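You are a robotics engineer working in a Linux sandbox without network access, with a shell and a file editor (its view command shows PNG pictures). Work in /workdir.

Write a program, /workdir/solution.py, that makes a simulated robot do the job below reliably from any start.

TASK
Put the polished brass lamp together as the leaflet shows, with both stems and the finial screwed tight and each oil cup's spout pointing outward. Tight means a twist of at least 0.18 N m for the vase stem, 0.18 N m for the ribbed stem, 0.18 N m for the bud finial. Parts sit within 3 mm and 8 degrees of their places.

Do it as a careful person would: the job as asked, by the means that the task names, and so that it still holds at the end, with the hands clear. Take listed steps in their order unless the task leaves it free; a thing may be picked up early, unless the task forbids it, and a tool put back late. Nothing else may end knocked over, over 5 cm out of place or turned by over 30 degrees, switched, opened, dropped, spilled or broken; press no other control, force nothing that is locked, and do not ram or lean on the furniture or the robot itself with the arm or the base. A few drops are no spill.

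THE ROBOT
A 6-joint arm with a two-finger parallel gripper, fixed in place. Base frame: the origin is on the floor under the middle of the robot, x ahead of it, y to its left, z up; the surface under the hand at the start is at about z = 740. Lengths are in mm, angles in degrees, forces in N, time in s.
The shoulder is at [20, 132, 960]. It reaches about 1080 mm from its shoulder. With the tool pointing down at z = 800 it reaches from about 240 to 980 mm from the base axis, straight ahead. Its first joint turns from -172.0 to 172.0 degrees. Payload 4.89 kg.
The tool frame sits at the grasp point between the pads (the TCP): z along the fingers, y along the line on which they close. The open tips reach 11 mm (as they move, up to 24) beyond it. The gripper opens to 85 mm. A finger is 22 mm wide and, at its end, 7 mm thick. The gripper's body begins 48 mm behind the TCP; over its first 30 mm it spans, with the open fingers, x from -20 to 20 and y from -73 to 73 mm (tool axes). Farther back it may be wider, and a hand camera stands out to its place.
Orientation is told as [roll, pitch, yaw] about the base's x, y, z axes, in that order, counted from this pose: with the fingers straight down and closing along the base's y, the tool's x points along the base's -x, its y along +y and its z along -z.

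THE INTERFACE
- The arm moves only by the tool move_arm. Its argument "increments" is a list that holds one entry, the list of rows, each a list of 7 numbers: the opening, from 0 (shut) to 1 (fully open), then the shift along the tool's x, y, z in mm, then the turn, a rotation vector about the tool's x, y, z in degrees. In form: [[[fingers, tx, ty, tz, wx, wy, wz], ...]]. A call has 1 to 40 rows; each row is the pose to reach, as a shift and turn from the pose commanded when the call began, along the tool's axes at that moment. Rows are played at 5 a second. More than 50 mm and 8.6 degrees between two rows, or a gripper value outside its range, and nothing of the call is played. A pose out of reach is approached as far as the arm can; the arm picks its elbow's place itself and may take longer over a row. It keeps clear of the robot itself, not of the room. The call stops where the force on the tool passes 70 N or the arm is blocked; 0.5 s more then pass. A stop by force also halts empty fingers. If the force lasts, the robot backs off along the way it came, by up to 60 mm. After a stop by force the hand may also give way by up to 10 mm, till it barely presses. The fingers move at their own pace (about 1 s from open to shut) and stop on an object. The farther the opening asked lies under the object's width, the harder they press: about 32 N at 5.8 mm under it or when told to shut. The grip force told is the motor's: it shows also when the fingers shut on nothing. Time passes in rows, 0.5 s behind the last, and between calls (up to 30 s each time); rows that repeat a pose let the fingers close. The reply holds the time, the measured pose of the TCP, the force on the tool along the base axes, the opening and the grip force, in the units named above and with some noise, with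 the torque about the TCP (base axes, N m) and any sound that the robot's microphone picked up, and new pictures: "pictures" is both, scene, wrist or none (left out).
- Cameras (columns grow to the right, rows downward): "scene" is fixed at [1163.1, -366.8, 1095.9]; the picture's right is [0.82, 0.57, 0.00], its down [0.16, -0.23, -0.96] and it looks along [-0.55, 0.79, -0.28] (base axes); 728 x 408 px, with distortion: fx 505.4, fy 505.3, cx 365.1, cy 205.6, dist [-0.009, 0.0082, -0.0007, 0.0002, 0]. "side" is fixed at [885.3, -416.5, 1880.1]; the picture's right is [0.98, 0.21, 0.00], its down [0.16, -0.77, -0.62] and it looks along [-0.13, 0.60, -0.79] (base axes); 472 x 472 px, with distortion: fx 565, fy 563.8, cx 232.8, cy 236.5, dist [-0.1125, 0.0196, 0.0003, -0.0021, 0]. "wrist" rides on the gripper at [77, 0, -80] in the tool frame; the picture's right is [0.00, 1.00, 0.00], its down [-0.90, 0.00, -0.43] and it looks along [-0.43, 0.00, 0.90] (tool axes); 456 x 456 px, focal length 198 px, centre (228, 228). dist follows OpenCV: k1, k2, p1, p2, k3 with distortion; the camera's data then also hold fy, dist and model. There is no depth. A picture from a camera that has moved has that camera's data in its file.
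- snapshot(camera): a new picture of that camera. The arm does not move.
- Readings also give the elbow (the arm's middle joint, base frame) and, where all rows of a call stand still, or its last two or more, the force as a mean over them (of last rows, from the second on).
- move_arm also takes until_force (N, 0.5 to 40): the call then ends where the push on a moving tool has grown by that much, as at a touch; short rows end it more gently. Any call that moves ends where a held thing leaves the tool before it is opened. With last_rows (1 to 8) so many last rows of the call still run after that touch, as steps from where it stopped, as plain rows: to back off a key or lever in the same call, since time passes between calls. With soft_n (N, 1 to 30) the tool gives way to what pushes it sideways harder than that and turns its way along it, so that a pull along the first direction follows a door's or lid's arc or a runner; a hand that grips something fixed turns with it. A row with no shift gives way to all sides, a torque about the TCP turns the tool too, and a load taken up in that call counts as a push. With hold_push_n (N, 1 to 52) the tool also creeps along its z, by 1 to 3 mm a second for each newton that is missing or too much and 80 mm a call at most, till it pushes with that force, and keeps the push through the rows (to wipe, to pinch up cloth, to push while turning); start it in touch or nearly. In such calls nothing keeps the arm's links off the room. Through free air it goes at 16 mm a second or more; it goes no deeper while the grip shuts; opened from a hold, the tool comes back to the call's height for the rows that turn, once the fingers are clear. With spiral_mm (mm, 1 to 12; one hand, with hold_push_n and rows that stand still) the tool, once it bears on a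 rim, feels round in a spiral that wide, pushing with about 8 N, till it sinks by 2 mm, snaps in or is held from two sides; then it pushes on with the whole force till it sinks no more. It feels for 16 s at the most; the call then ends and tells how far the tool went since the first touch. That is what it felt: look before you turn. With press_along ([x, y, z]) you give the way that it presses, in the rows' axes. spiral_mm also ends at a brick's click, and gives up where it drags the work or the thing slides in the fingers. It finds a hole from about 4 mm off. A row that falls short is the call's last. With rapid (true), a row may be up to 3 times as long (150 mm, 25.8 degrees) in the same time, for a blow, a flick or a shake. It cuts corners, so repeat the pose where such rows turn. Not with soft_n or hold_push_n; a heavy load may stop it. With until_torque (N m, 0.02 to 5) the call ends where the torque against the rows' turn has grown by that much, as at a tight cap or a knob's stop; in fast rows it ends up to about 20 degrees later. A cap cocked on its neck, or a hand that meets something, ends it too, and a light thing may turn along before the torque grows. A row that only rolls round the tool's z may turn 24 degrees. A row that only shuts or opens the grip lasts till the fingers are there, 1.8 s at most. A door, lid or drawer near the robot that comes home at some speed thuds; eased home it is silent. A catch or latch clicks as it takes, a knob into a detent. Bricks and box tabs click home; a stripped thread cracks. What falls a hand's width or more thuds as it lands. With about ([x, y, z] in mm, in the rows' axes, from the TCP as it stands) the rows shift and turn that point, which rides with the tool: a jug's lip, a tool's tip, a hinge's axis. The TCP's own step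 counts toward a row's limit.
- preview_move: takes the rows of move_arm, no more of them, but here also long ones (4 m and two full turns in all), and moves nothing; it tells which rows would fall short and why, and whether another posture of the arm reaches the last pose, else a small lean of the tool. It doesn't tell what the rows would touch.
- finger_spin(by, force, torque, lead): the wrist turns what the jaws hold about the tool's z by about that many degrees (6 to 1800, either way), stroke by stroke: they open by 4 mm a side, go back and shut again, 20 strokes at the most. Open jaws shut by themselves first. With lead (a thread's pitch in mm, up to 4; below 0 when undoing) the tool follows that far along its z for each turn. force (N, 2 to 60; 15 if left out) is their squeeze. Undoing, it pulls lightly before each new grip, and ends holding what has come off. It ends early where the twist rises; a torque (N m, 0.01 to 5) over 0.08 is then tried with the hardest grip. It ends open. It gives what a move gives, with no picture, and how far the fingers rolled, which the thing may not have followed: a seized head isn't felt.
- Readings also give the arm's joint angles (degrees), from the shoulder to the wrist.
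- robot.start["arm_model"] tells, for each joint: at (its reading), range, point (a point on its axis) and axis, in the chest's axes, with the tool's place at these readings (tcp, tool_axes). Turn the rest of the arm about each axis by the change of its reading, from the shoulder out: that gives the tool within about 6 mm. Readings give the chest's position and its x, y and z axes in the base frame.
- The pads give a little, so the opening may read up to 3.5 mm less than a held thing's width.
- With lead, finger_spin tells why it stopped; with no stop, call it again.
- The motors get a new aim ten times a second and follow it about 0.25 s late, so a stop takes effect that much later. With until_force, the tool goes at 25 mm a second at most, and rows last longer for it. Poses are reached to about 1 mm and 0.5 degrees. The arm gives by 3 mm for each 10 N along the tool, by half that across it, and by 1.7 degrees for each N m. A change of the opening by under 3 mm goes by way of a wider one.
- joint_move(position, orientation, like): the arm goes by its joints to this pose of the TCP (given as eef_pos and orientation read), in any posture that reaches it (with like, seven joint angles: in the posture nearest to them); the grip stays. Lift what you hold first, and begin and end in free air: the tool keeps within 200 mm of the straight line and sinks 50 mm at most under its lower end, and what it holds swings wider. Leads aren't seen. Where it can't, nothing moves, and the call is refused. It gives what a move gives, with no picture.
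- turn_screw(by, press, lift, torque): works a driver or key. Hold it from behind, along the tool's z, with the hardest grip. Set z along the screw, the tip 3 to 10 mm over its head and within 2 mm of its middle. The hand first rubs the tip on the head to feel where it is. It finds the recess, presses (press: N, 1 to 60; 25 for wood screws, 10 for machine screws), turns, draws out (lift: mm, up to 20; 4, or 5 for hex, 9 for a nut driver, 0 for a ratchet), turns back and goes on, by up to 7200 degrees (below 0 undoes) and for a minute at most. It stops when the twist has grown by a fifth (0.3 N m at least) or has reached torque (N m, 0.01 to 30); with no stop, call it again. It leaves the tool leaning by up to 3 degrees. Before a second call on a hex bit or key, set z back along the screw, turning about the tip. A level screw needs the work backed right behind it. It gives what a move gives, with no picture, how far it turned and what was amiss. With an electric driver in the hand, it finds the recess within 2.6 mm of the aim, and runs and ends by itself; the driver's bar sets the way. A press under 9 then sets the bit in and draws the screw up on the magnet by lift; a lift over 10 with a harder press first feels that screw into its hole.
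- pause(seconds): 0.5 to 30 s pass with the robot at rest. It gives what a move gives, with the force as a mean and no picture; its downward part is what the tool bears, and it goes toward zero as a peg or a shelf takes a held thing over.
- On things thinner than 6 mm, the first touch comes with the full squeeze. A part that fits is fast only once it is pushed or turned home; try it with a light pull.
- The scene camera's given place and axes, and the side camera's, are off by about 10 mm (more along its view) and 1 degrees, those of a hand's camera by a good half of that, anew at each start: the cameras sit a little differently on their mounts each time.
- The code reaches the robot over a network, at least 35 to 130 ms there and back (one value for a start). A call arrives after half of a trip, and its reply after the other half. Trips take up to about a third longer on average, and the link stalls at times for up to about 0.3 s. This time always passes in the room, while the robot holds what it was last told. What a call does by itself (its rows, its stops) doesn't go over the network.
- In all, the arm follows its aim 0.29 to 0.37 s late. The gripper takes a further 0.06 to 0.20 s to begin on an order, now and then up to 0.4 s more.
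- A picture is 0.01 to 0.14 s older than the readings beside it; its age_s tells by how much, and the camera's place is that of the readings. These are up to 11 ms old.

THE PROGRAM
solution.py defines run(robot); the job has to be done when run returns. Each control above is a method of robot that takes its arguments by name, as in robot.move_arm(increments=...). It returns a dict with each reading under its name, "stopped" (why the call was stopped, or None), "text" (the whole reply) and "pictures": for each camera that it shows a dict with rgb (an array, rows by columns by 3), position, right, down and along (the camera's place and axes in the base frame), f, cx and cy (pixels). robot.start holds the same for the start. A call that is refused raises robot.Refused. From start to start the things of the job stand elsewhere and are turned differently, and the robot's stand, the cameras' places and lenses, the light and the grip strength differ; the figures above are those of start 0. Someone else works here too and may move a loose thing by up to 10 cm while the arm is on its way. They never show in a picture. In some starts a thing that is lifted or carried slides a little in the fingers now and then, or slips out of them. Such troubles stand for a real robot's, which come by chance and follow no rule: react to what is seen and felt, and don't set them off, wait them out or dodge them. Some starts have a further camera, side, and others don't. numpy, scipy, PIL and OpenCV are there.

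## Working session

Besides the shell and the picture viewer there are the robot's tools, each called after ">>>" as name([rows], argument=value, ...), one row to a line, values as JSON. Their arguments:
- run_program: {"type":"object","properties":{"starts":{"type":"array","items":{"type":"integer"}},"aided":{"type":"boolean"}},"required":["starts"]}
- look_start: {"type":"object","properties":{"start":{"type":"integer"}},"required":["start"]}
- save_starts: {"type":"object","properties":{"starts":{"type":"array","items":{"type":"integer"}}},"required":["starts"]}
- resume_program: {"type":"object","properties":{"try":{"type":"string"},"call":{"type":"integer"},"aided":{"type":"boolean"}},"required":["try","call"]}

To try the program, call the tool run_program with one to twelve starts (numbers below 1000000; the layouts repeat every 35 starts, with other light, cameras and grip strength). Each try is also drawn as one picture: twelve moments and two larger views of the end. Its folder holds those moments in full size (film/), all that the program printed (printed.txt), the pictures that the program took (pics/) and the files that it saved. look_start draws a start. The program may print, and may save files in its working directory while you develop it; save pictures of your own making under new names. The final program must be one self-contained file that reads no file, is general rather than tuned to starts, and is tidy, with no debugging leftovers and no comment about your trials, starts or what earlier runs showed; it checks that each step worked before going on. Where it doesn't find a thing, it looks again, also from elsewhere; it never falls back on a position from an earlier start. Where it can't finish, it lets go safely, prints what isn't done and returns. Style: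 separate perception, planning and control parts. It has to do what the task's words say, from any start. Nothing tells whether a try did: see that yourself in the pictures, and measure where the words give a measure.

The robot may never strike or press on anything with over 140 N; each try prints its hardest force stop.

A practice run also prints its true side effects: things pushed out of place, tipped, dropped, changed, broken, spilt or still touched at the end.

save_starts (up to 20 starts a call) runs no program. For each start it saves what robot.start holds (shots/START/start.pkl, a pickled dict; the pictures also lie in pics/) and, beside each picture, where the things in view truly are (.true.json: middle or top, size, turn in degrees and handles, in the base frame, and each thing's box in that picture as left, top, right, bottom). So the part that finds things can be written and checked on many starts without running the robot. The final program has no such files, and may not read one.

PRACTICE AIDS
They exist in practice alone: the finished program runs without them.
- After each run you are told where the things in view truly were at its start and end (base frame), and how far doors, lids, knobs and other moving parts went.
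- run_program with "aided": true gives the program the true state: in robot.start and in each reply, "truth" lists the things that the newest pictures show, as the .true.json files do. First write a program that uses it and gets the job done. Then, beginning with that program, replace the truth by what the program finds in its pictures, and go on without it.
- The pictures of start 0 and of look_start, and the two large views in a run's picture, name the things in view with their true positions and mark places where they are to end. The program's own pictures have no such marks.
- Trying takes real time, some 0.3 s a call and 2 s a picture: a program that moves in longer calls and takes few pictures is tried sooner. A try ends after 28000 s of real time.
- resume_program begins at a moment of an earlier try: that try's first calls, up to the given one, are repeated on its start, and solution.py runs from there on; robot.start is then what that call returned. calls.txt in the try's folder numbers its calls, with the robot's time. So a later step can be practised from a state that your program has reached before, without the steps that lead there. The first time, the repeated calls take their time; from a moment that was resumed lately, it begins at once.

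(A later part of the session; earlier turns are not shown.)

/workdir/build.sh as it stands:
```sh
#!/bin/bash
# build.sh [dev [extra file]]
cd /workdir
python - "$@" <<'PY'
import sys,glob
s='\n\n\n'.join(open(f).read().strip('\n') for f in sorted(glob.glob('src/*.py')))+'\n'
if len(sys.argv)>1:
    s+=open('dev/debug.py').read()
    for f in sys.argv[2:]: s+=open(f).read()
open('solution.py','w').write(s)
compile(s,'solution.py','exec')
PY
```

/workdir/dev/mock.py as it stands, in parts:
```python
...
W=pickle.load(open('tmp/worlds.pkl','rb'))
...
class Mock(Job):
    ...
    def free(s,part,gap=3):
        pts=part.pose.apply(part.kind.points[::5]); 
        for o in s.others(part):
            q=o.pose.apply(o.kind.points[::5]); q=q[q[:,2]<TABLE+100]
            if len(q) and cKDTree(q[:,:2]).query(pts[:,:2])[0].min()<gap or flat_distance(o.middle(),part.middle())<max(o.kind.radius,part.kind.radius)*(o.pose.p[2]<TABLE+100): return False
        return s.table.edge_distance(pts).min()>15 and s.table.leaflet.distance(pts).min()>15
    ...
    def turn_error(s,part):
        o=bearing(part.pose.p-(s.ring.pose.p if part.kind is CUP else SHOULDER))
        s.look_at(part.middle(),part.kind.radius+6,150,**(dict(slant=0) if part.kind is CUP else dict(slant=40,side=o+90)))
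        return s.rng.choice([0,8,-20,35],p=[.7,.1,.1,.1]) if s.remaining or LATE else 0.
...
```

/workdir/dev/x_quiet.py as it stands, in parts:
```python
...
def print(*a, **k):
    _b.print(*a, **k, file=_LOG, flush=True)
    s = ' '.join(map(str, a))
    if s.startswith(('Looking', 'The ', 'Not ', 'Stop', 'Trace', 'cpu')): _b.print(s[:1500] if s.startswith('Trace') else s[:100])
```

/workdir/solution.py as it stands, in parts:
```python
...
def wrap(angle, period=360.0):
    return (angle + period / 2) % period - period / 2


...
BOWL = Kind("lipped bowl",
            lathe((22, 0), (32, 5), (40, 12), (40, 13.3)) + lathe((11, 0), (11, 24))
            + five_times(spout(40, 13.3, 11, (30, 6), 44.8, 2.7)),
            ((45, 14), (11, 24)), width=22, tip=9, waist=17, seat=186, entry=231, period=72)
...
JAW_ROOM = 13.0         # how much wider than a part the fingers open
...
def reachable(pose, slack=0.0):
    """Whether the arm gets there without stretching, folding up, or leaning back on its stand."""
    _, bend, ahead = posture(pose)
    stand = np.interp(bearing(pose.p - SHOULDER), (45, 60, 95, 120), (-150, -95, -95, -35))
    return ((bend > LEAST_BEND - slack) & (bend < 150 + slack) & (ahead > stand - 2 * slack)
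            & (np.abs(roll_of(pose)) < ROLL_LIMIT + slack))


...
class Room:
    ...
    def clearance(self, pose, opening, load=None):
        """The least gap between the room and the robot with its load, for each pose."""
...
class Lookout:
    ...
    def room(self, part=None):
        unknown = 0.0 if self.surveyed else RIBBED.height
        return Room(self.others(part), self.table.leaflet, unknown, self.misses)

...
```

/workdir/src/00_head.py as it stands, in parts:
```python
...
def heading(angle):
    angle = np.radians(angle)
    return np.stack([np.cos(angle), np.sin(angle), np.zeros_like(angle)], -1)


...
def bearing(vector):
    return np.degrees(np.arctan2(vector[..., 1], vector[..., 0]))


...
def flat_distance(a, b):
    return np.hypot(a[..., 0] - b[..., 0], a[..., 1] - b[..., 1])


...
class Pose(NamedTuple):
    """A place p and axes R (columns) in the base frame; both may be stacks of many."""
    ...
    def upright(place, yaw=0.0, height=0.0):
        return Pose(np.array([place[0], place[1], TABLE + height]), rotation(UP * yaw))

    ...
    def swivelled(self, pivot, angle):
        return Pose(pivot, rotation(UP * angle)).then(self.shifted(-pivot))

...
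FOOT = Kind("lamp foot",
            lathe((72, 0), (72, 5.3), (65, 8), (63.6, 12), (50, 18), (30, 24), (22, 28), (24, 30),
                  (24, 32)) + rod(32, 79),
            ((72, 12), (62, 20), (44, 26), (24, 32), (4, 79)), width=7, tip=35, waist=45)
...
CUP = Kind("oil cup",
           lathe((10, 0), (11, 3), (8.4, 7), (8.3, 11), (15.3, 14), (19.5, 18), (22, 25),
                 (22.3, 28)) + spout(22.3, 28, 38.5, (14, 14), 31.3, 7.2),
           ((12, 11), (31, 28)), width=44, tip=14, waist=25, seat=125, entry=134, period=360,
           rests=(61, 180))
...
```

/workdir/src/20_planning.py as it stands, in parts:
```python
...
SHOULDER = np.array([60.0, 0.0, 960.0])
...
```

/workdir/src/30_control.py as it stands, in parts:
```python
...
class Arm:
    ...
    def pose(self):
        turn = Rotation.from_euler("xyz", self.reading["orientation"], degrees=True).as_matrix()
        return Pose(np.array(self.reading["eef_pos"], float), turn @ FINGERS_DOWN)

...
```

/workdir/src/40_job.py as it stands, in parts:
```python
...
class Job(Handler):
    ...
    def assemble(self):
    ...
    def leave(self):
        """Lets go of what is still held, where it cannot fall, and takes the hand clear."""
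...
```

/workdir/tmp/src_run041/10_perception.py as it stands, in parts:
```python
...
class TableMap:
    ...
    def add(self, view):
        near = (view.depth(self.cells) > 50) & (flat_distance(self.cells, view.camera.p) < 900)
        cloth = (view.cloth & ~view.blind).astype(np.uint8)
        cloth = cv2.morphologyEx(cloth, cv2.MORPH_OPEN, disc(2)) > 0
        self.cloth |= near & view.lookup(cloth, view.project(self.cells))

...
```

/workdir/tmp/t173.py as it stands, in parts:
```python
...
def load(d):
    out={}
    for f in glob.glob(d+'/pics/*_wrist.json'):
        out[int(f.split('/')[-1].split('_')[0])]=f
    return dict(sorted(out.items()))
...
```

```bash
cd /workdir && export OMP_NUM_THREADS=1 OPENBLAS_NUM_THREADS=1 && cat > tmp/t_edge.py <<'EOF'
import sys
A=sys.argv[1:]; sys.argv=['x']; __name__='m'
exec(open('/workdir/dev/mock.py').read())
MOST_SETBACKS=6
L=sorted(W)
for seed in range(int(A[0]),int(A[1])):
    rng=np.random.default_rng(seed); w=W[L[seed%len(L)]]; job=Mock(w,rng)
    foot=[p for p in job.loose if p.kind is FOOT][0]; old=foot.pose
    span=(834.5,440.5)[seed%4==3]
    for _ in range(300):
        foot.pose=Pose.upright(SHOULDER+heading(np.array(bearing(old.p-SHOULDER)+rng.uniform(-40,40)))*span)
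        if job.free(foot,10): break
    else: foot.pose=old
    cup=max([p for p in job.loose if p.kind is CUP],key=lambda p:flat_distance(p.pose.p,SHOULDER)); old=cup.pose
    for _ in range(300):
        cup.pose=Pose.upright(SHOULDER+heading(np.array(bearing(old.p-SHOULDER)+rng.uniform(-20,20)))*rng.uniform(1030,1062),rng.uniform(0,360))
        if job.free(cup,10): break
    else: cup.pose=old
    fs,cs=flat_distance(foot.pose.p,SHOULDER),flat_distance(cup.pose.p,SHOULDER)
    seen=set()
    def te(part,job=job,seen=seen):
        Mock.turn_error(job,part)
        if id(part) in seen: return 0.
        seen.add(id(part)); return rng.choice([-35,-18,8,18,35])*(1 if part.kind is CUP else .5)
    job.turn_error=te
    import builtins
    orig=plan_swivel_grasp; log=[]
    def psg(room,part,angle,orig=globals().setdefault('_o',plan_swivel_grasp),log=log):
        g=orig(room,part,angle); log.append(g and round(180-float(g.pose.tilt))); return g
    plan_swivel_grasp=psg
    out=io.StringIO()
    with contextlib.redirect_stdout(out):
        try: job.assemble(); job.drop_at=1e9; job.leave()
        except Exception: print('Looking',traceback.format_exc()[-600:])
    why=[l[15:] for l in out.getvalue().split('\n') if l.strip() and not l.startswith('The ') and 'drop' not in l]
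    print(seed,f'{fs:.0f} {cs:.0f}','ok' if not(job.remaining or job.pending) else 'FAIL',log,{x:why.count(x) for x in why},[n for n in job.notes if n.startswith('unr')],flush=True)
EOF
(timeout 560 python tmp/t_edge.py 0 20 > tmp/m1.txt 2>&1 &) ; timeout 560 python tmp/t_edge.py 20 40 > tmp/m2.txt 2>&1; sleep 2; cat tmp/m1.txt tmp/m2.txt
```

```text
0 834 1053 ok [0, 0, 0, 0, 0, 0] {} []
1 834 1043 ok [0, 0, 0, 0, 0, 0] {} []
2 834 1053 ok [0, 0, 0, 0, 0, 0] {} []
3 440 1045 ok [0, 0, 0, 0, 0, 0] {} []
4 834 1042 ok [0, 0, 0, 0, 0, 0] {} []
5 834 1032 ok [0, 0, 0, 0, 0, 0] {} []
6 834 1042 ok [0, 0, 0, 0, 0, 0] {} []
7 440 1058 ok [0, 0, 0, 0, 0, 0] {} []
8 834 1033 ok [0, 0, 0, 0, 0, 0] {} []
9 834 1046 ok [0, 0, 0, 0, 0, 0] {} []
10 834 1035 ok [0, 0, 0, 0, 0, 0] {} []
11 440 1031 ok [0, 0, 0, 0, 0, 0] {} []
12 834 1033 ok [0, 0, 0, 0, 0, 0] {} []
13 834 1033 ok [0, 0, 0, 0, 0, 0] {} []
14 834 1054 ok [0, 0, 0, 0, 0, 0] {} []
15 440 1053 ok [0, 0, 0, 0, 0, 0] {} []
16 834 1039 ok [0, 0, 0, 0, 0, 0] {} []
17 834 1048 ok [0, 0, 0, 0, 0, 0] {} []
18 834 1051 ok [0, 0, 0, 0, 0, 0] {} []
19 440 1053 ok [0, 0, 0, 0, 0, 0] {} []
20 835 1043 ok [0, 0, 0, 0, 0, 0] {} []
21 834 1034 ok [0, 0, 0, 0, 0, 0] {} []
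22 835 1051 ok [0, 0, 0, 0, 0, 0] {} []
23 441 1037 ok [0, 0, 0, 0, 0, 0] {} []
24 834 1048 ok [0, 0, 0, 0, 0, 0] {} []
25 834 1042 ok [0, 0, 0, 0, 0, 0] {} []
26 834 1035 ok [0, 0, 0, 0, 0, 0] {} []
27 440 1030 ok [0, 0, 0, 0, 0, 0] {} []
28 834 1041 ok [0, 0, 0, 0, 0, 0] {} []
29 834 1038 ok [0, 0, 0, 0, 0, 0] {} []
30 834 1045 ok [0, 0, 0, 0, 0, 0] {} []
31 816 1051 ok [0, 0, 0, 0, 0, 0] {} []
32 834 1037 ok [0, 0, 0, 0, 0, 0] {} []
33 834 1047 ok [0, 0, 0, 0, 0, 0] {} []
34 834 1055 ok [0, 0, 0, 0, 0, 0] {} []
35 440 1060 ok [0, 0, 0, 0, 0, 0] {} []
36 834 1059 ok [0, 0, 0, 0, 0, 0] {} []
37 835 1057 ok [0, 0, 0, 0, 0, 0] {} []
38 834 1034 ok [0, 0, 0, 0, 0, 0] {} []
39 440 1034 ok [0, 0, 0, 0, 0, 0] {} []
```

```bash
cd /workdir && ./build.sh && awk 'length>100' solution.py && cp solution.py tmp/solution_043_candidate.py && cat >> solution.py <<'EOF'


_plan_seating, _skews = plan_seating, [20, -20, 30, -30, 12]
def plan_seating(room, load, hand, targets):
    place, pose = _plan_seating(room, load, hand, targets)
    if load.kind in (CUP, BOWL):
        _skews.append(_skews.pop(0))
        turned = pose.swivelled(place.p, _skews[-1] * (1 if load.kind is CUP else 0.5))
        if reachable(turned) and room.clearance(turned, load.kind.width + JAW_ROOM) > 3:
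            pose = turned
    return place, pose
_psg = plan_swivel_grasp
def plan_swivel_grasp(room, part, angle):
    g = _psg(room, part, angle)
    print("swivel", part.kind.name, round(float(angle)), "span", round(float(flat_distance(part.pose.p, SHOULDER))),
          g and (round(180 - float(g.pose.tilt)), round(float(wrap(bearing(g.pose.R[:, 0]) - part.pose.yaw))), round(float(g.gap), 1)))
    return g
EOF
python -c "compile(open('solution.py').read(),'s','exec')"
```

```text
(no output)
```

>>> run_program(starts=[205,170,132,188], aided=true)

```text
start 205: the program ran to its end; ended at 1463 s after 500 calls; force stops 0; side effects: none; picture: runs/043_start205/film.png
truly, at the start (base frame, mm): lamp foot middle [717.0, 574.0, 779.0], turned 27.0 degrees; drip plate middle [307.0, 485.0, 751.0], turned -118.0 degrees; large bead middle [337.0, 692.0, 747.0], turned -131.0 degrees; five-armed ring middle [529.0, 663.0, 751.0], turned -47.0 degrees; oil cup middle [591.0, 335.0, 754.0], turned 134.0 degrees; oil cup middle [486.0, 524.0, 754.0], turned 78.0 degrees; oil cup middle [821.0, 276.0, 754.0], turned -95.0 degrees; oil cup middle [889.0, 143.0, 754.0], turned -102.0 degrees; oil cup middle [660.0, 207.0, 754.0], turned -128.0 degrees; lipped bowl middle [801.0, 433.0, 752.0], turned -51.0 degrees; small bead middle [945.0, 404.0, 746.0], turned -15.0 degrees; vase stem middle [400.0, 612.0, 781.0], turned -130.0 degrees; ribbed stem middle [428.0, 760.0, 785.0], turned 165.0 degrees; bud finial middle [863.0, 543.0, 761.0], turned -127.0 degrees
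truly, at the end (base frame, mm): lamp foot middle [686.0, 548.0, 779.0], turned 26.0 degrees; drip plate middle [686.0, 548.0, 783.0], turned -138.0 degrees; large bead middle [685.0, 548.0, 801.0], turned -157.0 degrees; five-armed ring middle [680.0, 546.0, 870.0], turned -64.0 degrees; oil cup middle [695.0, 479.0, 879.0], turned 9.0 degrees; oil cup middle [755.0, 536.0, 879.0], turned 81.0 degrees; oil cup middle [637.0, 599.0, 879.0], turned -136.0 degrees; oil cup middle [623.0, 518.0, 879.0], turned -65.0 degrees; oil cup middle [720.0, 610.0, 879.0], turned 152.0 degrees; lipped bowl middle [686.0, 548.0, 938.0], turned -67.0 degrees; small bead middle [686.0, 548.0, 956.0], turned -15.0 degrees; vase stem middle [686.0, 548.0, 850.0], turned -178.0 degrees; ribbed stem middle [686.0, 548.0, 926.0], turned 129.0 degrees; bud finial middle [686.0, 548.0, 983.0], turned -158.0 degrees
The vase stem is screwed down to 0.50 N m.
Looking again: the ribbed stem did not come to its seat
The ribbed stem is screwed down to 0.50 N m.
swivel oil cup -22 span 769 (0, 0, 7.0)
swivel oil cup 21 span 832 (0, 0, 7.0)
swivel oil cup -26 span 894 (0, 0, 7.0)
swivel oil cup 30 span 875 (0, 0, 7.0)
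swivel oil cup -12 span 798 (0, 0, 7.0)
swivel lipped bowl -11 span 833 (0, -152, 11.0)
The bud finial is screwed down to 0.50 N m.
The lamp is together.

start 170: the program ran to its end; ended at 1405 s after 482 calls; force stops 0; side effects: none; picture: runs/043_start170/film.png
truly, at the start (base frame, mm): lamp foot middle [717.0, 574.0, 779.0], turned 27.0 degrees; drip plate middle [307.0, 485.0, 751.0], turned -118.0 degrees; large bead middle [337.0, 692.0, 747.0], turned -131.0 degrees; five-armed ring middle [529.0, 663.0, 751.0], turned -47.0 degrees; oil cup middle [591.0, 335.0, 754.0], turned 134.0 degrees; oil cup middle [486.0, 524.0, 754.0], turned 78.0 degrees; oil cup middle [821.0, 276.0, 754.0], turned -95.0 degrees; oil cup middle [889.0, 143.0, 754.0], turned -102.0 degrees; oil cup middle [660.0, 207.0, 754.0], turned -128.0 degrees; lipped bowl middle [801.0, 433.0, 752.0], turned -51.0 degrees; small bead middle [945.0, 404.0, 746.0], turned -15.0 degrees; vase stem middle [400.0, 612.0, 781.0], turned -130.0 degrees; ribbed stem middle [428.0, 760.0, 785.0], turned 165.0 degrees; bud finial middle [863.0, 543.0, 761.0], turned -127.0 degrees
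truly, at the end (base frame, mm): lamp foot middle [685.0, 548.0, 779.0], turned 25.0 degrees; drip plate middle [685.0, 548.0, 783.0], turned -139.0 degrees; large bead middle [686.0, 549.0, 801.0], turned -162.0 degrees; five-armed ring middle [680.0, 546.0, 870.0], turned -65.0 degrees; oil cup middle [694.0, 479.0, 879.0], turned 7.0 degrees; oil cup middle [755.0, 536.0, 879.0], turned 79.0 degrees; oil cup middle [637.0, 600.0, 879.0], turned -137.0 degrees; oil cup middle [622.0, 519.0, 879.0], turned -65.0 degrees; oil cup middle [719.0, 611.0, 879.0], turned 152.0 degrees; lipped bowl middle [685.0, 549.0, 938.0], turned -66.0 degrees; small bead middle [685.0, 549.0, 956.0], turned -20.0 degrees; vase stem middle [685.0, 548.0, 850.0], turned -177.0 degrees; ribbed stem middle [685.0, 548.0, 926.0], turned 113.0 degrees; bud finial middle [685.0, 548.0, 983.0], turned -164.0 degrees
The vase stem is screwed down to 0.50 N m.
The ribbed stem is screwed down to 0.50 N m.
swivel oil cup -21 span 769 (0, 0, 7.0)
swivel oil cup 20 span 833 (0, 0, 7.0)
swivel oil cup -30 span 894 (0, 0, 7.0)
swivel oil cup 29 span 874 (0, 0, 7.0)
swivel oil cup -12 span 797 (0, 0, 7.0)
swivel lipped bowl -10 span 831 (0, -152, 11.0)
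The bud finial is screwed down to 0.50 N m.
The lamp is together.

start 132: the program ran to its end; ended at 1547 s after 549 calls; force stops 0; side effects: none; picture: runs/043_start132/film.png
truly, at the start (base frame, mm): lamp foot middle [605.0, 500.0, 779.0], turned 43.0 degrees; drip plate middle [331.0, 454.0, 751.0], turned 132.0 degrees; large bead middle [229.0, 838.0, 747.0], turned 127.0 degrees; five-armed ring middle [490.0, 680.0, 751.0], turned 82.0 degrees; oil cup middle [681.0, 403.0, 754.0], turned -40.0 degrees; oil cup middle [470.0, 275.0, 754.0], turned 49.0 degrees; oil cup middle [847.0, 183.0, 754.0], turned -30.0 degrees; oil cup middle [470.0, 397.0, 754.0], turned -86.0 degrees; oil cup middle [602.0, 171.0, 754.0], turned -171.0 degrees; lipped bowl middle [807.0, 372.0, 752.0], turned -92.0 degrees; small bead middle [932.0, 156.0, 746.0], turned -125.0 degrees; vase stem middle [428.0, 889.0, 781.0], turned 91.0 degrees; ribbed stem middle [694.0, 637.0, 785.0], turned 94.0 degrees; bud finial middle [888.0, 452.0, 761.0], turned -140.0 degrees
truly, at the end (base frame, mm): lamp foot middle [693.0, 522.0, 779.0], turned 45.0 degrees; drip plate middle [694.0, 522.0, 783.0], turned 122.0 degrees; large bead middle [694.0, 522.0, 801.0], turned 86.0 degrees; five-armed ring middle [699.0, 521.0, 870.0], turned 87.0 degrees; oil cup middle [633.0, 483.0, 879.0], turned -56.0 degrees; oil cup middle [763.0, 518.0, 879.0], turned 88.0 degrees; oil cup middle [712.0, 454.0, 879.0], turned 16.0 degrees; oil cup middle [718.0, 587.0, 879.0], turned 158.0 degrees; oil cup middle [639.0, 566.0, 879.0], turned -129.0 degrees; lipped bowl middle [693.0, 522.0, 938.0], turned -53.0 degrees; small bead middle [693.0, 521.0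, 956.0], turned -95.0 degrees; vase stem middle [693.0, 522.0, 850.0], turned 42.0 degrees; ribbed stem middle [693.0, 522.0, 926.0], turned 68.0 degrees; bud finial middle [693.0, 522.0, 983.0], turned -157.0 degrees
The vase stem is screwed down to 0.50 N m.
The ribbed stem is screwed down to 0.50 N m.
swivel oil cup -25 span 755 (0, 0, 7.0)
Looking again: the part has slipped in the fingers, or out of them
swivel oil cup -29 span 796 (0, 0, 7.0)
swivel oil cup 30 span 810 (0, 0, 7.0)
swivel oil cup -11 span 870 (0, 0, 7.0)
swivel oil cup -20 span 879 (0, 0, 7.0)
swivel lipped bowl 11 span 820 (0, 148, 11.0)
The bud finial is screwed down to 0.50 N m.
The lamp is together.

start 188: the program ran to its end; ended at 1559 s after 493 calls; force stops 0; side effects: none; picture: runs/043_start188/film.png
truly, at the start (base frame, mm): lamp foot middle [643.0, 507.0, 779.0], turned -66.0 degrees; drip plate middle [364.0, 546.0, 751.0], turned -37.0 degrees; large bead middle [423.0, 844.0, 747.0], turned 142.0 degrees; five-armed ring middle [492.0, 672.0, 751.0], turned -51.0 degrees; oil cup middle [482.0, 466.0, 754.0], turned 137.0 degrees; oil cup middle [778.0, 305.0, 754.0], turned -105.0 degrees; oil cup middle [924.0, 316.0, 754.0], turned 107.0 degrees; oil cup middle [804.0, 384.0, 754.0], turned -129.0 degrees; oil cup middle [1009.0, 223.0, 754.0], turned 68.0 degrees; lipped bowl middle [611.0, 271.0, 752.0], turned 165.0 degrees; small bead middle [840.0, 206.0, 746.0], turned 159.0 degrees; vase stem middle [227.0, 775.0, 781.0], turned 140.0 degrees; ribbed stem middle [235.0, 661.0, 785.0], turned -18.0 degrees; bud finial middle [850.0, 480.0, 761.0], turned -18.0 degrees
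truly, at the end (base frame, mm): lamp foot middle [642.0, 506.0, 779.0], turned -68.0 degrees; drip plate middle [642.0, 507.0, 783.0], turned -58.0 degrees; large bead middle [642.0, 507.0, 801.0], turned 113.0 degrees; five-armed ring middle [636.0, 504.0, 870.0], turned -63.0 degrees; oil cup middle [652.0, 438.0, 879.0], turned 9.0 degrees; oil cup middle [578.0, 476.0, 879.0], turned -63.0 degrees; oil cup middle [674.0, 570.0, 879.0], turned 152.0 degrees; oil cup middle [592.0, 558.0, 879.0], turned -136.0 degrees; oil cup middle [711.0, 496.0, 879.0], turned 80.0 degrees; lipped bowl middle [642.0, 507.0, 938.0], turned 154.0 degrees; small bead middle [642.0, 507.0, 956.0], turned -178.0 degrees; vase stem middle [642.0, 506.0, 850.0], turned 76.0 degrees; ribbed stem middle [642.0, 506.0, 926.0], turned -73.0 degrees; bud finial middle [642.0, 506.0, 983.0], turned -37.0 degrees
The vase stem is screwed down to 0.50 N m.
The ribbed stem is screwed down to 0.50 N m.
swivel oil cup -21 span 708 (0, 0, 7.0)
Looking again: the oil cup is not under the hand
swivel oil cup 19 span 768 (0, 0, 7.0)
swivel oil cup -7 span 742 (0, 0, 7.0)
swivel lipped bowl -10 span 773 (0, -156, 11.0)
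The bud finial is screwed down to 0.36 N m.
The lamp is together.
```

```bash
cd /workdir && ./build.sh && awk 'length>100' solution.py; grep -n -i "truth\|debug\|pickle\|open(" solution.py; cmp solution.py tmp/solution_043_candidate.py && cp solution.py tmp/solution_044.py && rm -rf tmp/src_run044 && cp -r src tmp/src_run044; python -m pyflakes solution.py 2>&1 | head; wc -l solution.py; cat tools/endcheck.py; cat tools/ends.py
```

```text
python3.13: No module named pyflakes
2061 solution.py
"""endcheck.py FILE: each line = start, then x y z yaw for foot, plate, large bead, ring, 5 cups, bowl, small bead, vase, ribbed, finial"""
import sys, numpy as np
Z=[779,783,801,870]+[879]*5+[938,956,850,926,983]
w=lambda a,p=360:(a+p/2)%p-p/2
for line in open(sys.argv[1]):
    v=[float(x) for x in line.replace(',',' ').split()]
    if not v: continue
    s,a=int(v[0]),np.array(v[1:]).reshape(14,4)
    ax=a[0,:2]; d=a[:,:2]-ax; r=np.hypot(*d.T)
    cups=a[4:9]; b=np.degrees(np.arctan2(d[4:9,1],d[4:9,0]))
    print(s,'dz max',np.abs(a[:,2]-Z).max(),'| off axis max %.1f'%r[[1,2,9,10,11,12,13]].max(),'| ring %.1f'%r[3],
      '| cup r %.1f..%.1f'%(r[4:9].min(),r[4:9].max()),'| spout vs outward %.1f'%np.abs(w(cups[:,3]-90-b)).max(),
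      '| vs arm %.0f'%np.abs(w(cups[:,3]-a[3,3],72)).max(),'| bowl-ring %.0f'%w(a[9,3]-a[3,3],72))
import glob,sys
from PIL import Image, ImageDraw
ims=[]
for d in sorted(glob.glob(f'/workdir/runs/{sys.argv[1]}_start*')):
    im=Image.open(sorted(glob.glob(d+'/film/*.png'))[-1]).convert('RGB').resize((480,300))
    ImageDraw.Draw(im).text((4,2),d.split('start')[-1],fill='red'); ims.append(im)
M=Image.new('RGB',(480*3,300*((len(ims)+2)//3)))
for k,i in enumerate(ims): M.paste(i,(480*(k%3),300*(k//3)))
M.save(f'/workdir/tmp/ends{sys.argv[1]}.png')
```

>>> run_program(starts=[206,207,208,209,210,211,212,213,214,215,216,217])

```text
start 206: the program ran to its end; ended at 1214 s after 416 calls; force stops 0; side effects: none; picture: runs/044_start206/film.png
truly, at the start (base frame, mm): lamp foot middle [731.0, 87.0, 779.0], turned -43.0 degrees; drip plate middle [512.0, 140.0, 751.0], turned -19.0 degrees; large bead middle [454.0, 450.0, 747.0], turned 160.0 degrees; five-armed ring middle [750.0, 302.0, 751.0], turned -100.0 degrees; oil cup middle [677.0, -288.0, 754.0], turned -172.0 degrees; oil cup middle [624.0, -117.0, 754.0], turned 129.0 degrees; oil cup middle [849.0, -398.0, 754.0], turned -12.0 degrees; oil cup middle [721.0, -479.0, 754.0], turned -179.0 degrees; oil cup middle [508.0, -79.0, 754.0], turned -173.0 degrees; lipped bowl middle [772.0, -140.0, 752.0], turned 125.0 degrees; small bead middle [576.0, 6.0, 746.0], turned 5.0 degrees; vase stem middle [657.0, 451.0, 781.0], turned 141.0 degrees; ribbed stem middle [874.0, 342.0, 785.0], turned -163.0 degrees; bud finial middle [543.0, -265.0, 761.0], turned -177.0 degrees
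truly, at the end (base frame, mm): lamp foot middle [731.0, 87.0, 779.0], turned -43.0 degrees; drip plate middle [732.0, 87.0, 783.0], turned -19.0 degrees; large bead middle [732.0, 87.0, 801.0], turned 120.0 degrees; five-armed ring middle [725.0, 87.0, 870.0], turned -92.0 degrees; oil cup middle [713.0, 154.0, 879.0], turned -165.0 degrees; oil cup middle [708.0, 20.0, 879.0], turned -19.0 degrees; oil cup middle [787.0, 43.0, 879.0], turned 50.0 degrees; oil cup middle [662.0, 89.0, 879.0], turned -92.0 degrees; oil cup middle [790.0, 126.0, 879.0], turned 124.0 degrees; lipped bowl middle [732.0, 87.0, 938.0], turned 128.0 degrees; small bead middle [731.0, 87.0, 956.0], turned 14.0 degrees; vase stem middle [731.0, 87.0, 850.0], turned 79.0 degrees; ribbed stem middle [731.0, 87.0, 926.0], turned 153.0 degrees; bud finial middle [731.0, 87.0, 983.0], turned -170.0 degrees
The vase stem is screwed down to 0.50 N m.
Looking again: the five-armed ring is not under the hand
The ribbed stem is screwed down to 0.50 N m.
Looking again: the part has slipped in the fingers, or out of them
The bud finial is screwed down to 0.50 N m.
The lamp is together.

start 207: the program ran to its end; ended at 1471 s after 524 calls; force stops 0; side effects: none; picture: runs/044_start207/film.png
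truly, at the start (base frame, mm): lamp foot middle [585.0, 379.0, 779.0], turned -155.0 degrees; drip plate middle [382.0, 440.0, 751.0], turned -47.0 degrees; large bead middle [172.0, 530.0, 747.0], turned 128.0 degrees; five-armed ring middle [508.0, 583.0, 751.0], turned -145.0 degrees; oil cup middle [500.0, 257.0, 754.0], turned 90.0 degrees; oil cup middle [758.0, -48.0, 754.0], turned 98.0 degrees; oil cup middle [699.0, 153.0, 754.0], turned 170.0 degrees; oil cup middle [877.0, 111.0, 754.0], turned -146.0 degrees; oil cup middle [720.0, 439.0, 754.0], turned -138.0 degrees; lipped bowl middle [786.0, 304.0, 752.0], turned -55.0 degrees; small bead middle [814.0, 64.0, 746.0], turned 18.0 degrees; vase stem middle [283.0, 316.0, 781.0], turned -56.0 degrees; ribbed stem middle [524.0, 782.0, 785.0], turned 33.0 degrees; bud finial middle [1046.0, 224.0, 761.0], turned 63.0 degrees
truly, at the end (base frame, mm): lamp foot middle [585.0, 379.0, 779.0], turned -155.0 degrees; drip plate middle [586.0, 379.0, 783.0], turned -67.0 degrees; large bead middle [586.0, 379.0, 801.0], turned 94.0 degrees; five-armed ring middle [581.0, 384.0, 870.0], turned -136.0 degrees; oil cup middle [537.0, 430.0, 879.0], turned -136.0 degrees; oil cup middle [655.0, 367.0, 879.0], turned 80.0 degrees; oil cup middle [596.0, 309.0, 879.0], turned 8.0 degrees; oil cup middle [619.0, 442.0, 879.0], turned 152.0 degrees; oil cup middle [523.0, 348.0, 879.0], turned -67.0 degrees; lipped bowl middle [585.0, 379.0, 938.0], turned -58.0 degrees; small bead middle [584.0, 379.0, 956.0], turned 47.0 degrees; vase stem middle [585.0, 379.0, 850.0], turned -89.0 degrees; ribbed stem middle [585.0, 379.0, 926.0], turned -17.0 degrees; bud finial middle [585.0, 379.0, 983.0], turned -28.0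 degrees
Looking again: the part has slipped in the fingers, or out of them
Looking again: the part has slipped in the fingers, or out of them
Looking again: the part has slipped in the fingers, or out of them
The vase stem is screwed down to 0.50 N m.
The ribbed stem is screwed down to 0.44 N m.
The bud finial is screwed down to 0.31 N m.
The lamp is together.

start 208: the program ran to its end; ended at 1213 s after 353 calls; force stops 0; side effects: none; picture: runs/044_start208/film.png
truly, at the start (base frame, mm): lamp foot middle [594.0, 587.0, 779.0], turned -25.0 degrees; drip plate middle [259.0, 356.0, 751.0], turned 55.0 degrees; large bead middle [155.0, 611.0, 747.0], turned -130.0 degrees; five-armed ring middle [418.0, 762.0, 751.0], turned 125.0 degrees; oil cup middle [805.0, 258.0, 754.0], turned 21.0 degrees; oil cup middle [480.0, 496.0, 754.0], turned 121.0 degrees; oil cup middle [623.0, 188.0, 754.0], turned 148.0 degrees; oil cup middle [745.0, 137.0, 754.0], turned -34.0 degrees; oil cup middle [527.0, 398.0, 754.0], turned 135.0 degrees; lipped bowl middle [720.0, 464.0, 752.0], turned 12.0 degrees; small bead middle [909.0, 424.0, 746.0], turned -162.0 degrees; vase stem middle [251.0, 683.0, 781.0], turned 165.0 degrees; ribbed stem middle [267.0, 781.0, 785.0], turned -66.0 degrees; bud finial middle [732.0, 335.0, 761.0], turned 140.0 degrees
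truly, at the end (base frame, mm): lamp foot middle [594.0, 587.0, 779.0], turned -26.0 degrees; drip plate middle [594.0, 586.0, 783.0], turned 55.0 degrees; large bead middle [594.0, 587.0, 801.0], turned -160.0 degrees; five-armed ring middle [600.0, 586.0, 870.0], turned 87.0 degrees; oil cup middle [664.0, 584.0, 879.0], turned 88.0 degrees; oil cup middle [534.0, 548.0, 879.0], turned -56.0 degrees; oil cup middle [618.0, 653.0, 879.0], turned 159.0 degrees; oil cup middle [612.0, 518.0, 879.0], turned 16.0 degrees; oil cup middle [538.0, 631.0, 879.0], turned -129.0 degrees; lipped bowl middle [594.0, 587.0, 938.0], turned 18.0 degrees; small bead middle [593.0, 586.0, 956.0], turned -145.0 degrees; vase stem middle [594.0, 587.0, 850.0], turned 113.0 degrees; ribbed stem middle [594.0, 587.0, 926.0], turned -120.0 degrees; bud finial middle [594.0, 587.0, 983.0], turned 126.0 degrees
The vase stem is screwed down to 0.50 N m.
The ribbed stem is screwed down to 0.50 N m.
The bud finial is screwed down to 0.43 N m.
The lamp is together.

start 209: the program ran to its end; ended at 1109 s after 338 calls; force stops 0; side effects: none; picture: runs/044_start209/film.png
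truly, at the start (base frame, mm): lamp foot middle [544.0, 568.0, 779.0], turned -148.0 degrees; drip plate middle [253.0, 496.0, 751.0], turned -28.0 degrees; large bead middle [141.0, 617.0, 747.0], turned 143.0 degrees; five-armed ring middle [378.0, 707.0, 751.0], turned 131.0 degrees; oil cup middle [766.0, 409.0, 754.0], turned 173.0 degrees; oil cup middle [515.0, 310.0, 754.0], turned 148.0 degrees; oil cup middle [737.0, 259.0, 754.0], turned 28.0 degrees; oil cup middle [886.0, 321.0, 754.0], turned -154.0 degrees; oil cup middle [762.0, 172.0, 754.0], turned -132.0 degrees; lipped bowl middle [399.0, 402.0, 752.0], turned -92.0 degrees; small bead middle [685.0, 485.0, 746.0], turned -114.0 degrees; vase stem middle [172.0, 803.0, 781.0], turned -26.0 degrees; ribbed stem middle [288.0, 837.0, 785.0], turned -67.0 degrees; bud finial middle [568.0, 60.0, 761.0], turned 21.0 degrees
truly, at the end (base frame, mm): lamp foot middle [545.0, 568.0, 779.0], turned -149.0 degrees; drip plate middle [545.0, 568.0, 783.0], turned -49.0 degrees; large bead middle [545.0, 568.0, 801.0], turned 112.0 degrees; five-armed ring middle [552.0, 569.0, 870.0], turned 94.0 degrees; oil cup middle [491.0, 523.0, 879.0], turned -50.0 degrees; oil cup middle [616.0, 572.0, 879.0], turned 93.0 degrees; oil cup middle [571.0, 503.0, 879.0], turned 20.0 degrees; oil cup middle [562.0, 637.0, 879.0], turned 165.0 degrees; oil cup middle [486.0, 606.0, 879.0], turned -123.0 degrees; lipped bowl middle [545.0, 568.0, 938.0], turned -119.0 degrees; small bead middle [545.0, 568.0, 956.0], turned -105.0 degrees; vase stem middle [545.0, 568.0, 850.0], turned -81.0 degrees; ribbed stem middle [545.0, 568.0, 926.0], turned -123.0 degrees; bud finial middle [545.0, 568.0, 983.0], turned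 37.0 degrees
The vase stem is screwed down to 0.50 N m.
The ribbed stem is screwed down to 0.50 N m.
The bud finial is screwed down to 0.50 N m.
The lamp is together.

start 210: the program ran to its end; ended at 1224 s after 368 calls; force stops 0; side effects: none; picture: runs/044_start210/film.png
truly, at the start (base frame, mm): lamp foot middle [693.0, 515.0, 779.0], turned -37.0 degrees; drip plate middle [486.0, 378.0, 751.0], turned -39.0 degrees; large bead middle [357.0, 483.0, 747.0], turned 135.0 degrees; five-armed ring middle [593.0, 689.0, 751.0], turned 130.0 degrees; oil cup middle [730.0, 311.0, 754.0], turned -155.0 degrees; oil cup middle [1020.0, 155.0, 754.0], turned -33.0 degrees; oil cup middle [894.0, 91.0, 754.0], turned -30.0 degrees; oil cup middle [622.0, 188.0, 754.0], turned -152.0 degrees; oil cup middle [618.0, 312.0, 754.0], turned 20.0 degrees; lipped bowl middle [893.0, 506.0, 752.0], turned -49.0 degrees; small bead middle [775.0, 230.0, 746.0], turned 118.0 degrees; vase stem middle [516.0, 791.0, 781.0], turned 56.0 degrees; ribbed stem middle [442.0, 733.0, 785.0], turned 121.0 degrees; bud finial middle [677.0, 252.0, 761.0], turned -149.0 degrees
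truly, at the end (base frame, mm): lamp foot middle [693.0, 515.0, 779.0], turned -38.0 degrees; drip plate middle [694.0, 515.0, 783.0], turned -42.0 degrees; large bead middle [694.0, 515.0, 801.0], turned 114.0 degrees; five-armed ring middle [699.0, 514.0, 870.0], turned 78.0 degrees; oil cup middle [729.0, 576.0, 879.0], turned 149.0 degrees; oil cup middle [700.0, 445.0, 879.0], turned 5.0 degrees; oil cup middle [629.0, 486.0, 879.0], turned -67.0 degrees; oil cup middle [646.0, 568.0, 879.0], turned -138.0 degrees; oil cup middle [762.0, 500.0, 879.0], turned 77.0 degrees; lipped bowl middle [694.0, 515.0, 938.0], turned -62.0 degrees; small bead middle [693.0, 514.0, 956.0], turned 138.0 degrees; vase stem middle [693.0, 515.0, 850.0], turned 11.0 degrees; ribbed stem middle [693.0, 515.0, 926.0], turned 73.0 degrees; bud finial middle [693.0, 514.0, 983.0], turned -162.0 degrees
The vase stem is screwed down to 0.50 N m.
The ribbed stem is screwed down to 0.50 N m.
The bud finial is screwed down to 0.50 N m.
The lamp is together.

start 211: the program ran to its end; ended at 1132 s after 347 calls; force stops 0; side effects: none; picture: runs/044_start211/film.png
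truly, at the start (base frame, mm): lamp foot middle [573.0, 558.0, 779.0], turned -37.0 degrees; drip plate middle [253.0, 512.0, 751.0], turned 173.0 degrees; large bead middle [148.0, 772.0, 747.0], turned -103.0 degrees; five-armed ring middle [457.0, 759.0, 751.0], turned 47.0 degrees; oil cup middle [700.0, 615.0, 754.0], turned 37.0 degrees; oil cup middle [716.0, 387.0, 754.0], turned -78.0 degrees; oil cup middle [728.0, 505.0, 754.0], turned -64.0 degrees; oil cup middle [745.0, 224.0, 754.0], turned -4.0 degrees; oil cup middle [441.0, 379.0, 754.0], turned -166.0 degrees; lipped bowl middle [488.0, 281.0, 752.0], turned 30.0 degrees; small bead middle [881.0, 384.0, 746.0], turned 17.0 degrees; vase stem middle [514.0, 442.0, 781.0], turned -90.0 degrees; ribbed stem middle [376.0, 888.0, 785.0], turned 158.0 degrees; bud finial middle [873.0, 316.0, 761.0], turned 34.0 degrees
truly, at the end (base frame, mm): lamp foot middle [573.0, 558.0, 779.0], turned -37.0 degrees; drip plate middle [572.0, 558.0, 783.0], turned 148.0 degrees; large bead middle [572.0, 559.0, 801.0], turned -144.0 degrees; five-armed ring middle [574.0, 551.0, 870.0], turned 19.0 degrees; oil cup middle [516.0, 516.0, 879.0], turned -53.0 degrees; oil cup middle [595.0, 491.0, 879.0], turned 20.0 degrees; oil cup middle [515.0, 598.0, 879.0], turned -125.0 degrees; oil cup middle [643.0, 559.0, 879.0], turned 91.0 degrees; oil cup middle [592.0, 625.0, 879.0], turned 163.0 degrees; lipped bowl middle [573.0, 558.0, 938.0], turned 23.0 degrees; small bead middle [573.0, 558.0, 956.0], turned 37.0 degrees; vase stem middle [573.0, 558.0, 850.0], turned -100.0 degrees; ribbed stem middle [573.0, 558.0, 926.0], turned 109.0 degrees; bud finial middle [573.0, 558.0, 983.0], turned 24.0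 degrees
The vase stem is screwed down to 0.50 N m.
The ribbed stem is screwed down to 0.50 N m.
The bud finial is screwed down to 0.50 N m.
The lamp is together.

start 212: the program ran to its end; ended at 1290 s after 412 calls; force stops 0; side effects: none; picture: runs/044_start212/film.png
truly, at the start (base frame, mm): lamp foot middle [752.0, 535.0, 779.0], turned -107.0 degrees; drip plate middle [425.0, 460.0, 751.0], turned 95.0 degrees; large bead middle [319.0, 709.0, 747.0], turned -94.0 degrees; five-armed ring middle [549.0, 629.0, 751.0], turned 46.0 degrees; oil cup middle [886.0, 210.0, 754.0], turned -100.0 degrees; oil cup middle [1014.0, 276.0, 754.0], turned 160.0 degrees; oil cup middle [791.0, 257.0, 754.0], turned -91.0 degrees; oil cup middle [663.0, 338.0, 754.0], turned 13.0 degrees; oil cup middle [967.0, 351.0, 754.0], turned 66.0 degrees; lipped bowl middle [844.0, 391.0, 752.0], turned -54.0 degrees; small bead middle [676.0, 419.0, 746.0], turned -136.0 degrees; vase stem middle [534.0, 803.0, 781.0], turned 148.0 degrees; ribbed stem middle [412.0, 829.0, 785.0], turned -7.0 degrees; bud finial middle [776.0, 115.0, 761.0], turned -168.0 degrees
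truly, at the end (base frame, mm): lamp foot middle [719.0, 509.0, 779.0], turned -106.0 degrees; drip plate middle [719.0, 509.0, 783.0], turned 85.0 degrees; large bead middle [719.0, 509.0, 801.0], turned -123.0 degrees; five-armed ring middle [719.0, 503.0, 870.0], turned 7.0 degrees; oil cup middle [670.0, 560.0, 879.0], turned -137.0 degrees; oil cup middle [752.0, 570.0, 879.0], turned 151.0 degrees; oil cup middle [655.0, 478.0, 879.0], turned -64.0 degrees; oil cup middle [728.0, 439.0, 879.0], turned 6.0 degrees; oil cup middle [788.0, 496.0, 879.0], turned 79.0 degrees; lipped bowl middle [718.0, 509.0, 938.0], turned -60.0 degrees; small bead middle [718.0, 508.0, 956.0], turned -134.0 degrees; vase stem middle [719.0, 509.0, 850.0], turned 99.0 degrees; ribbed stem middle [719.0, 509.0, 926.0], turned -68.0 degrees; bud finial middle [719.0, 509.0, 983.0], turned -172.0 degrees
The vase stem is screwed down to 0.50 N m.
Looking again: the five-armed ring is not under the hand
The ribbed stem is screwed down to 0.50 N m.
The bud finial is screwed down to 0.50 N m.
The lamp is together.

start 213: the program ran to its end; ended at 1187 s after 375 calls; force stops 0; side effects: none; picture: runs/044_start213/film.png
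truly, at the start (base frame, mm): lamp foot middle [643.0, 512.0, 779.0], turned -143.0 degrees; drip plate middle [419.0, 540.0, 751.0], turned -46.0 degrees; large bead middle [333.0, 641.0, 747.0], turned 55.0 degrees; five-armed ring middle [549.0, 686.0, 751.0], turned -60.0 degrees; oil cup middle [460.0, 377.0, 754.0], turned -35.0 degrees; oil cup middle [591.0, 149.0, 754.0], turned 71.0 degrees; oil cup middle [809.0, 225.0, 754.0], turned -28.0 degrees; oil cup middle [610.0, 315.0, 754.0], turned 115.0 degrees; oil cup middle [724.0, 29.0, 754.0], turned 2.0 degrees; lipped bowl middle [901.0, 363.0, 752.0], turned 150.0 degrees; small bead middle [763.0, 167.0, 746.0], turned -170.0 degrees; vase stem middle [236.0, 663.0, 781.0], turned -13.0 degrees; ribbed stem middle [371.0, 802.0, 785.0], turned -130.0 degrees; bud finial middle [930.0, 141.0, 761.0], turned -29.0 degrees
truly, at the end (base frame, mm): lamp foot middle [642.0, 512.0, 779.0], turned -144.0 degrees; drip plate middle [642.0, 513.0, 783.0], turned -57.0 degrees; large bead middle [642.0, 512.0, 801.0], turned 35.0 degrees; five-armed ring middle [637.0, 509.0, 870.0], turned -57.0 degrees; oil cup middle [583.0, 475.0, 879.0], turned -57.0 degrees; oil cup middle [589.0, 557.0, 879.0], turned -130.0 degrees; oil cup middle [660.0, 444.0, 879.0], turned 15.0 degrees; oil cup middle [668.0, 578.0, 879.0], turned 157.0 degrees; oil cup middle [713.0, 508.0, 879.0], turned 87.0 degrees; lipped bowl middle [643.0, 512.0, 938.0], turned 160.0 degrees; small bead middle [642.0, 512.0, 956.0], turned -141.0 degrees; vase stem middle [642.0, 512.0, 850.0], turned -63.0 degrees; ribbed stem middle [642.0, 512.0, 926.0], turned 176.0 degrees; bud finial middle [642.0, 512.0, 983.0], turned -27.0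 degrees
The vase stem is screwed down to 0.50 N m.
The ribbed stem is screwed down to 0.46 N m.
The bud finial is screwed down to 0.40 N m.
The lamp is together.

start 214: the program ran to its end; ended at 1222 s after 401 calls; force stops 0; side effects: none; picture: runs/044_start214/film.png
truly, at the start (base frame, mm): lamp foot middle [655.0, 385.0, 779.0], turned -154.0 degrees; drip plate middle [406.0, 509.0, 751.0], turned -42.0 degrees; large bead middle [487.0, 678.0, 747.0], turned 27.0 degrees; five-armed ring middle [354.0, 796.0, 751.0], turned 125.0 degrees; oil cup middle [774.0, 307.0, 754.0], turned 129.0 degrees; oil cup middle [962.0, 140.0, 754.0], turned 16.0 degrees; oil cup middle [699.0, 96.0, 754.0], turned -105.0 degrees; oil cup middle [750.0, 486.0, 754.0], turned 76.0 degrees; oil cup middle [897.0, 259.0, 754.0], turned 132.0 degrees; lipped bowl middle [519.0, 291.0, 752.0], turned 71.0 degrees; small bead middle [787.0, 178.0, 746.0], turned -36.0 degrees; vase stem middle [244.0, 523.0, 781.0], turned -126.0 degrees; ribbed stem middle [633.0, 886.0, 785.0], turned -145.0 degrees; bud finial middle [849.0, 432.0, 761.0], turned 142.0 degrees
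truly, at the end (base frame, mm): lamp foot middle [597.0, 467.0, 779.0], turned -156.0 degrees; drip plate middle [597.0, 467.0, 783.0], turned -52.0 degrees; large bead middle [596.0, 467.0, 801.0], turned 6.0 degrees; five-armed ring middle [603.0, 467.0, 870.0], turned 84.0 degrees; oil cup middle [666.0, 460.0, 879.0], turned 84.0 degrees; oil cup middle [612.0, 398.0, 879.0], turned 12.0 degrees; oil cup middle [544.0, 515.0, 879.0], turned -132.0 degrees; oil cup middle [536.0, 432.0, 879.0], turned -60.0 degrees; oil cup middle [625.0, 531.0, 879.0], turned 156.0 degrees; lipped bowl middle [597.0, 466.0, 938.0], turned 87.0 degrees; small bead middle [597.0, 467.0, 956.0], turned -7.0 degrees; vase stem middle [597.0, 467.0, 850.0], turned -177.0 degrees; ribbed stem middle [597.0, 467.0, 926.0], turned -179.0 degrees; bud finial middle [597.0, 467.0, 983.0], turned 126.0 degrees
The vase stem is screwed down to 0.50 N m.
The ribbed stem is screwed down to 0.50 N m.
The bud finial is screwed down to 0.40 N m.
The lamp is together.

start 215: the program ran to its end; ended at 1406 s after 476 calls; force stops 0; side effects: none; picture: runs/044_start215/film.png
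truly, at the start (base frame, mm): lamp foot middle [719.0, 538.0, 779.0], turned -38.0 degrees; drip plate middle [294.0, 473.0, 751.0], turned -28.0 degrees; large bead middle [313.0, 776.0, 747.0], turned 55.0 degrees; five-armed ring middle [476.0, 633.0, 751.0], turned 141.0 degrees; oil cup middle [974.0, 375.0, 754.0], turned -72.0 degrees; oil cup middle [483.0, 432.0, 754.0], turned -170.0 degrees; oil cup middle [669.0, 262.0, 754.0], turned 111.0 degrees; oil cup middle [567.0, 502.0, 754.0], turned -94.0 degrees; oil cup middle [628.0, 396.0, 754.0], turned -153.0 degrees; lipped bowl middle [808.0, 388.0, 752.0], turned -118.0 degrees; small bead middle [699.0, 108.0, 746.0], turned 27.0 degrees; vase stem middle [544.0, 920.0, 781.0], turned -89.0 degrees; ribbed stem middle [436.0, 768.0, 785.0], turned 39.0 degrees; bud finial middle [735.0, 184.0, 761.0], turned 15.0 degrees
truly, at the end (base frame, mm): lamp foot middle [705.0, 526.0, 779.0], turned -38.0 degrees; drip plate middle [705.0, 526.0, 783.0], turned -49.0 degrees; large bead middle [704.0, 525.0, 801.0], turned 24.0 degrees; five-armed ring middle [708.0, 531.0, 870.0], turned 155.0 degrees; oil cup middle [644.0, 491.0, 879.0], turned -61.0 degrees; oil cup middle [734.0, 589.0, 879.0], turned 155.0 degrees; oil cup middle [775.0, 517.0, 879.0], turned 83.0 degrees; oil cup middle [653.0, 573.0, 879.0], turned -132.0 degrees; oil cup middle [719.0, 456.0, 879.0], turned 12.0 degrees; lipped bowl middle [705.0, 525.0, 938.0], turned -129.0 degrees; small bead middle [704.0, 525.0, 956.0], turned 57.0 degrees; vase stem middle [705.0, 526.0, 850.0], turned -136.0 degrees; ribbed stem middle [705.0, 526.0, 926.0], turned -16.0 degrees; bud finial middle [705.0, 526.0, 983.0], turned 18.0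 degrees
The vase stem is screwed down to 0.50 N m.
The ribbed stem is screwed down to 0.50 N m.
Looking again: the lipped bowl is not under the hand
The bud finial is screwed down to 0.44 N m.
The lamp is together.

start 216: the program ran to its end; ended at 1323 s after 416 calls; force stops 0; side effects: none; picture: runs/044_start216/film.png
truly, at the start (base frame, mm): lamp foot middle [561.0, 553.0, 779.0], turned -42.0 degrees; drip plate middle [277.0, 546.0, 751.0], turned 52.0 degrees; large bead middle [189.0, 822.0, 747.0], turned -49.0 degrees; five-armed ring middle [467.0, 800.0, 751.0], turned -20.0 degrees; oil cup middle [694.0, 496.0, 754.0], turned 123.0 degrees; oil cup middle [756.0, 426.0, 754.0], turned -147.0 degrees; oil cup middle [755.0, 307.0, 754.0], turned 4.0 degrees; oil cup middle [425.0, 593.0, 754.0], turned -35.0 degrees; oil cup middle [895.0, 478.0, 754.0], turned -17.0 degrees; lipped bowl middle [779.0, 578.0, 752.0], turned -162.0 degrees; small bead middle [615.0, 342.0, 746.0], turned -97.0 degrees; vase stem middle [279.0, 836.0, 781.0], turned 116.0 degrees; ribbed stem middle [155.0, 673.0, 785.0], turned -57.0 degrees; bud finial middle [842.0, 398.0, 761.0], turned 108.0 degrees
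truly, at the end (base frame, mm): lamp foot middle [561.0, 553.0, 779.0], turned -43.0 degrees; drip plate middle [561.0, 554.0, 783.0], turned 31.0 degrees; large bead middle [560.0, 554.0, 801.0], turned -80.0 degrees; five-armed ring middle [555.0, 550.0, 870.0], turned -56.0 degrees; oil cup middle [505.0, 597.0, 879.0], turned -128.0 degrees; oil cup middle [584.0, 620.0, 879.0], turned 160.0 degrees; oil cup middle [631.0, 551.0, 879.0], turned 88.0 degrees; oil cup middle [502.0, 514.0, 879.0], turned -56.0 degrees; oil cup middle [580.0, 486.0, 879.0], turned 17.0 degrees; lipped bowl middle [561.0, 552.0, 938.0], turned -126.0 degrees; small bead middle [561.0, 553.0, 956.0], turned -79.0 degrees; vase stem middle [561.0, 553.0, 850.0], turned 66.0 degrees; ribbed stem middle [561.0, 553.0, 926.0], turned -109.0 degrees; bud finial middle [561.0, 553.0, 983.0], turned 100.0 degrees
The vase stem is screwed down to 0.50 N m.
The ribbed stem is screwed down to 0.46 N m.
The bud finial is screwed down to 0.37 N m.
The lamp is together.

start 217: the program ran to its end; ended at 1296 s after 419 calls; force stops 0; side effects: none; picture: runs/044_start217/film.png
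truly, at the start (base frame, mm): lamp foot middle [582.0, -281.0, 779.0], turned 141.0 degrees; drip plate middle [548.0, -57.0, 751.0], turned -103.0 degrees; large bead middle [731.0, 94.0, 747.0], turned 0.0 degrees; five-armed ring middle [766.0, -72.0, 751.0], turned -80.0 degrees; oil cup middle [597.0, -579.0, 754.0], turned -31.0 degrees; oil cup middle [565.0, -454.0, 754.0], turned 21.0 degrees; oil cup middle [726.0, -507.0, 754.0], turned 7.0 degrees; oil cup middle [532.0, -677.0, 754.0], turned 62.0 degrees; oil cup middle [854.0, -577.0, 754.0], turned 155.0 degrees; lipped bowl middle [758.0, -334.0, 752.0], turned 137.0 degrees; small bead middle [861.0, -684.0, 746.0], turned 18.0 degrees; vase stem middle [502.0, 83.0, 781.0], turned 84.0 degrees; ribbed stem middle [882.0, 187.0, 785.0], turned -34.0 degrees; bud finial middle [748.0, -436.0, 761.0], turned 60.0 degrees
truly, at the end (base frame, mm): lamp foot middle [582.0, -281.0, 779.0], turned 141.0 degrees; drip plate middle [582.0, -281.0, 783.0], turned -124.0 degrees; large bead middle [582.0, -281.0, 801.0], turned -41.0 degrees; five-armed ring middle [578.0, -277.0, 870.0], turned -135.0 degrees; oil cup middle [593.0, -351.0, 879.0], turned 8.0 degrees; oil cup middle [533.0, -231.0, 879.0], turned -134.0 degrees; oil cup middle [519.0, -313.0, 879.0], turned -62.0 degrees; oil cup middle [652.0, -292.0, 879.0], turned 81.0 degrees; oil cup middle [614.0, -218.0, 879.0], turned 152.0 degrees; lipped bowl middle [583.0, -281.0, 938.0], turned 155.0 degrees; small bead middle [583.0, -281.0, 956.0], turned 41.0 degrees; vase stem middle [582.0, -281.0, 850.0], turned 34.0 degrees; ribbed stem middle [582.0, -281.0, 926.0], turned -106.0 degrees; bud finial middle [582.0, -281.0, 983.0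], turned 42.0 degrees
Looking again: the small bead is not under the hand
The vase stem is screwed down to 0.50 N m.
The ribbed stem is screwed down to 0.43 N m.
The bud finial is screwed down to 0.38 N m.
The lamp is together.
```

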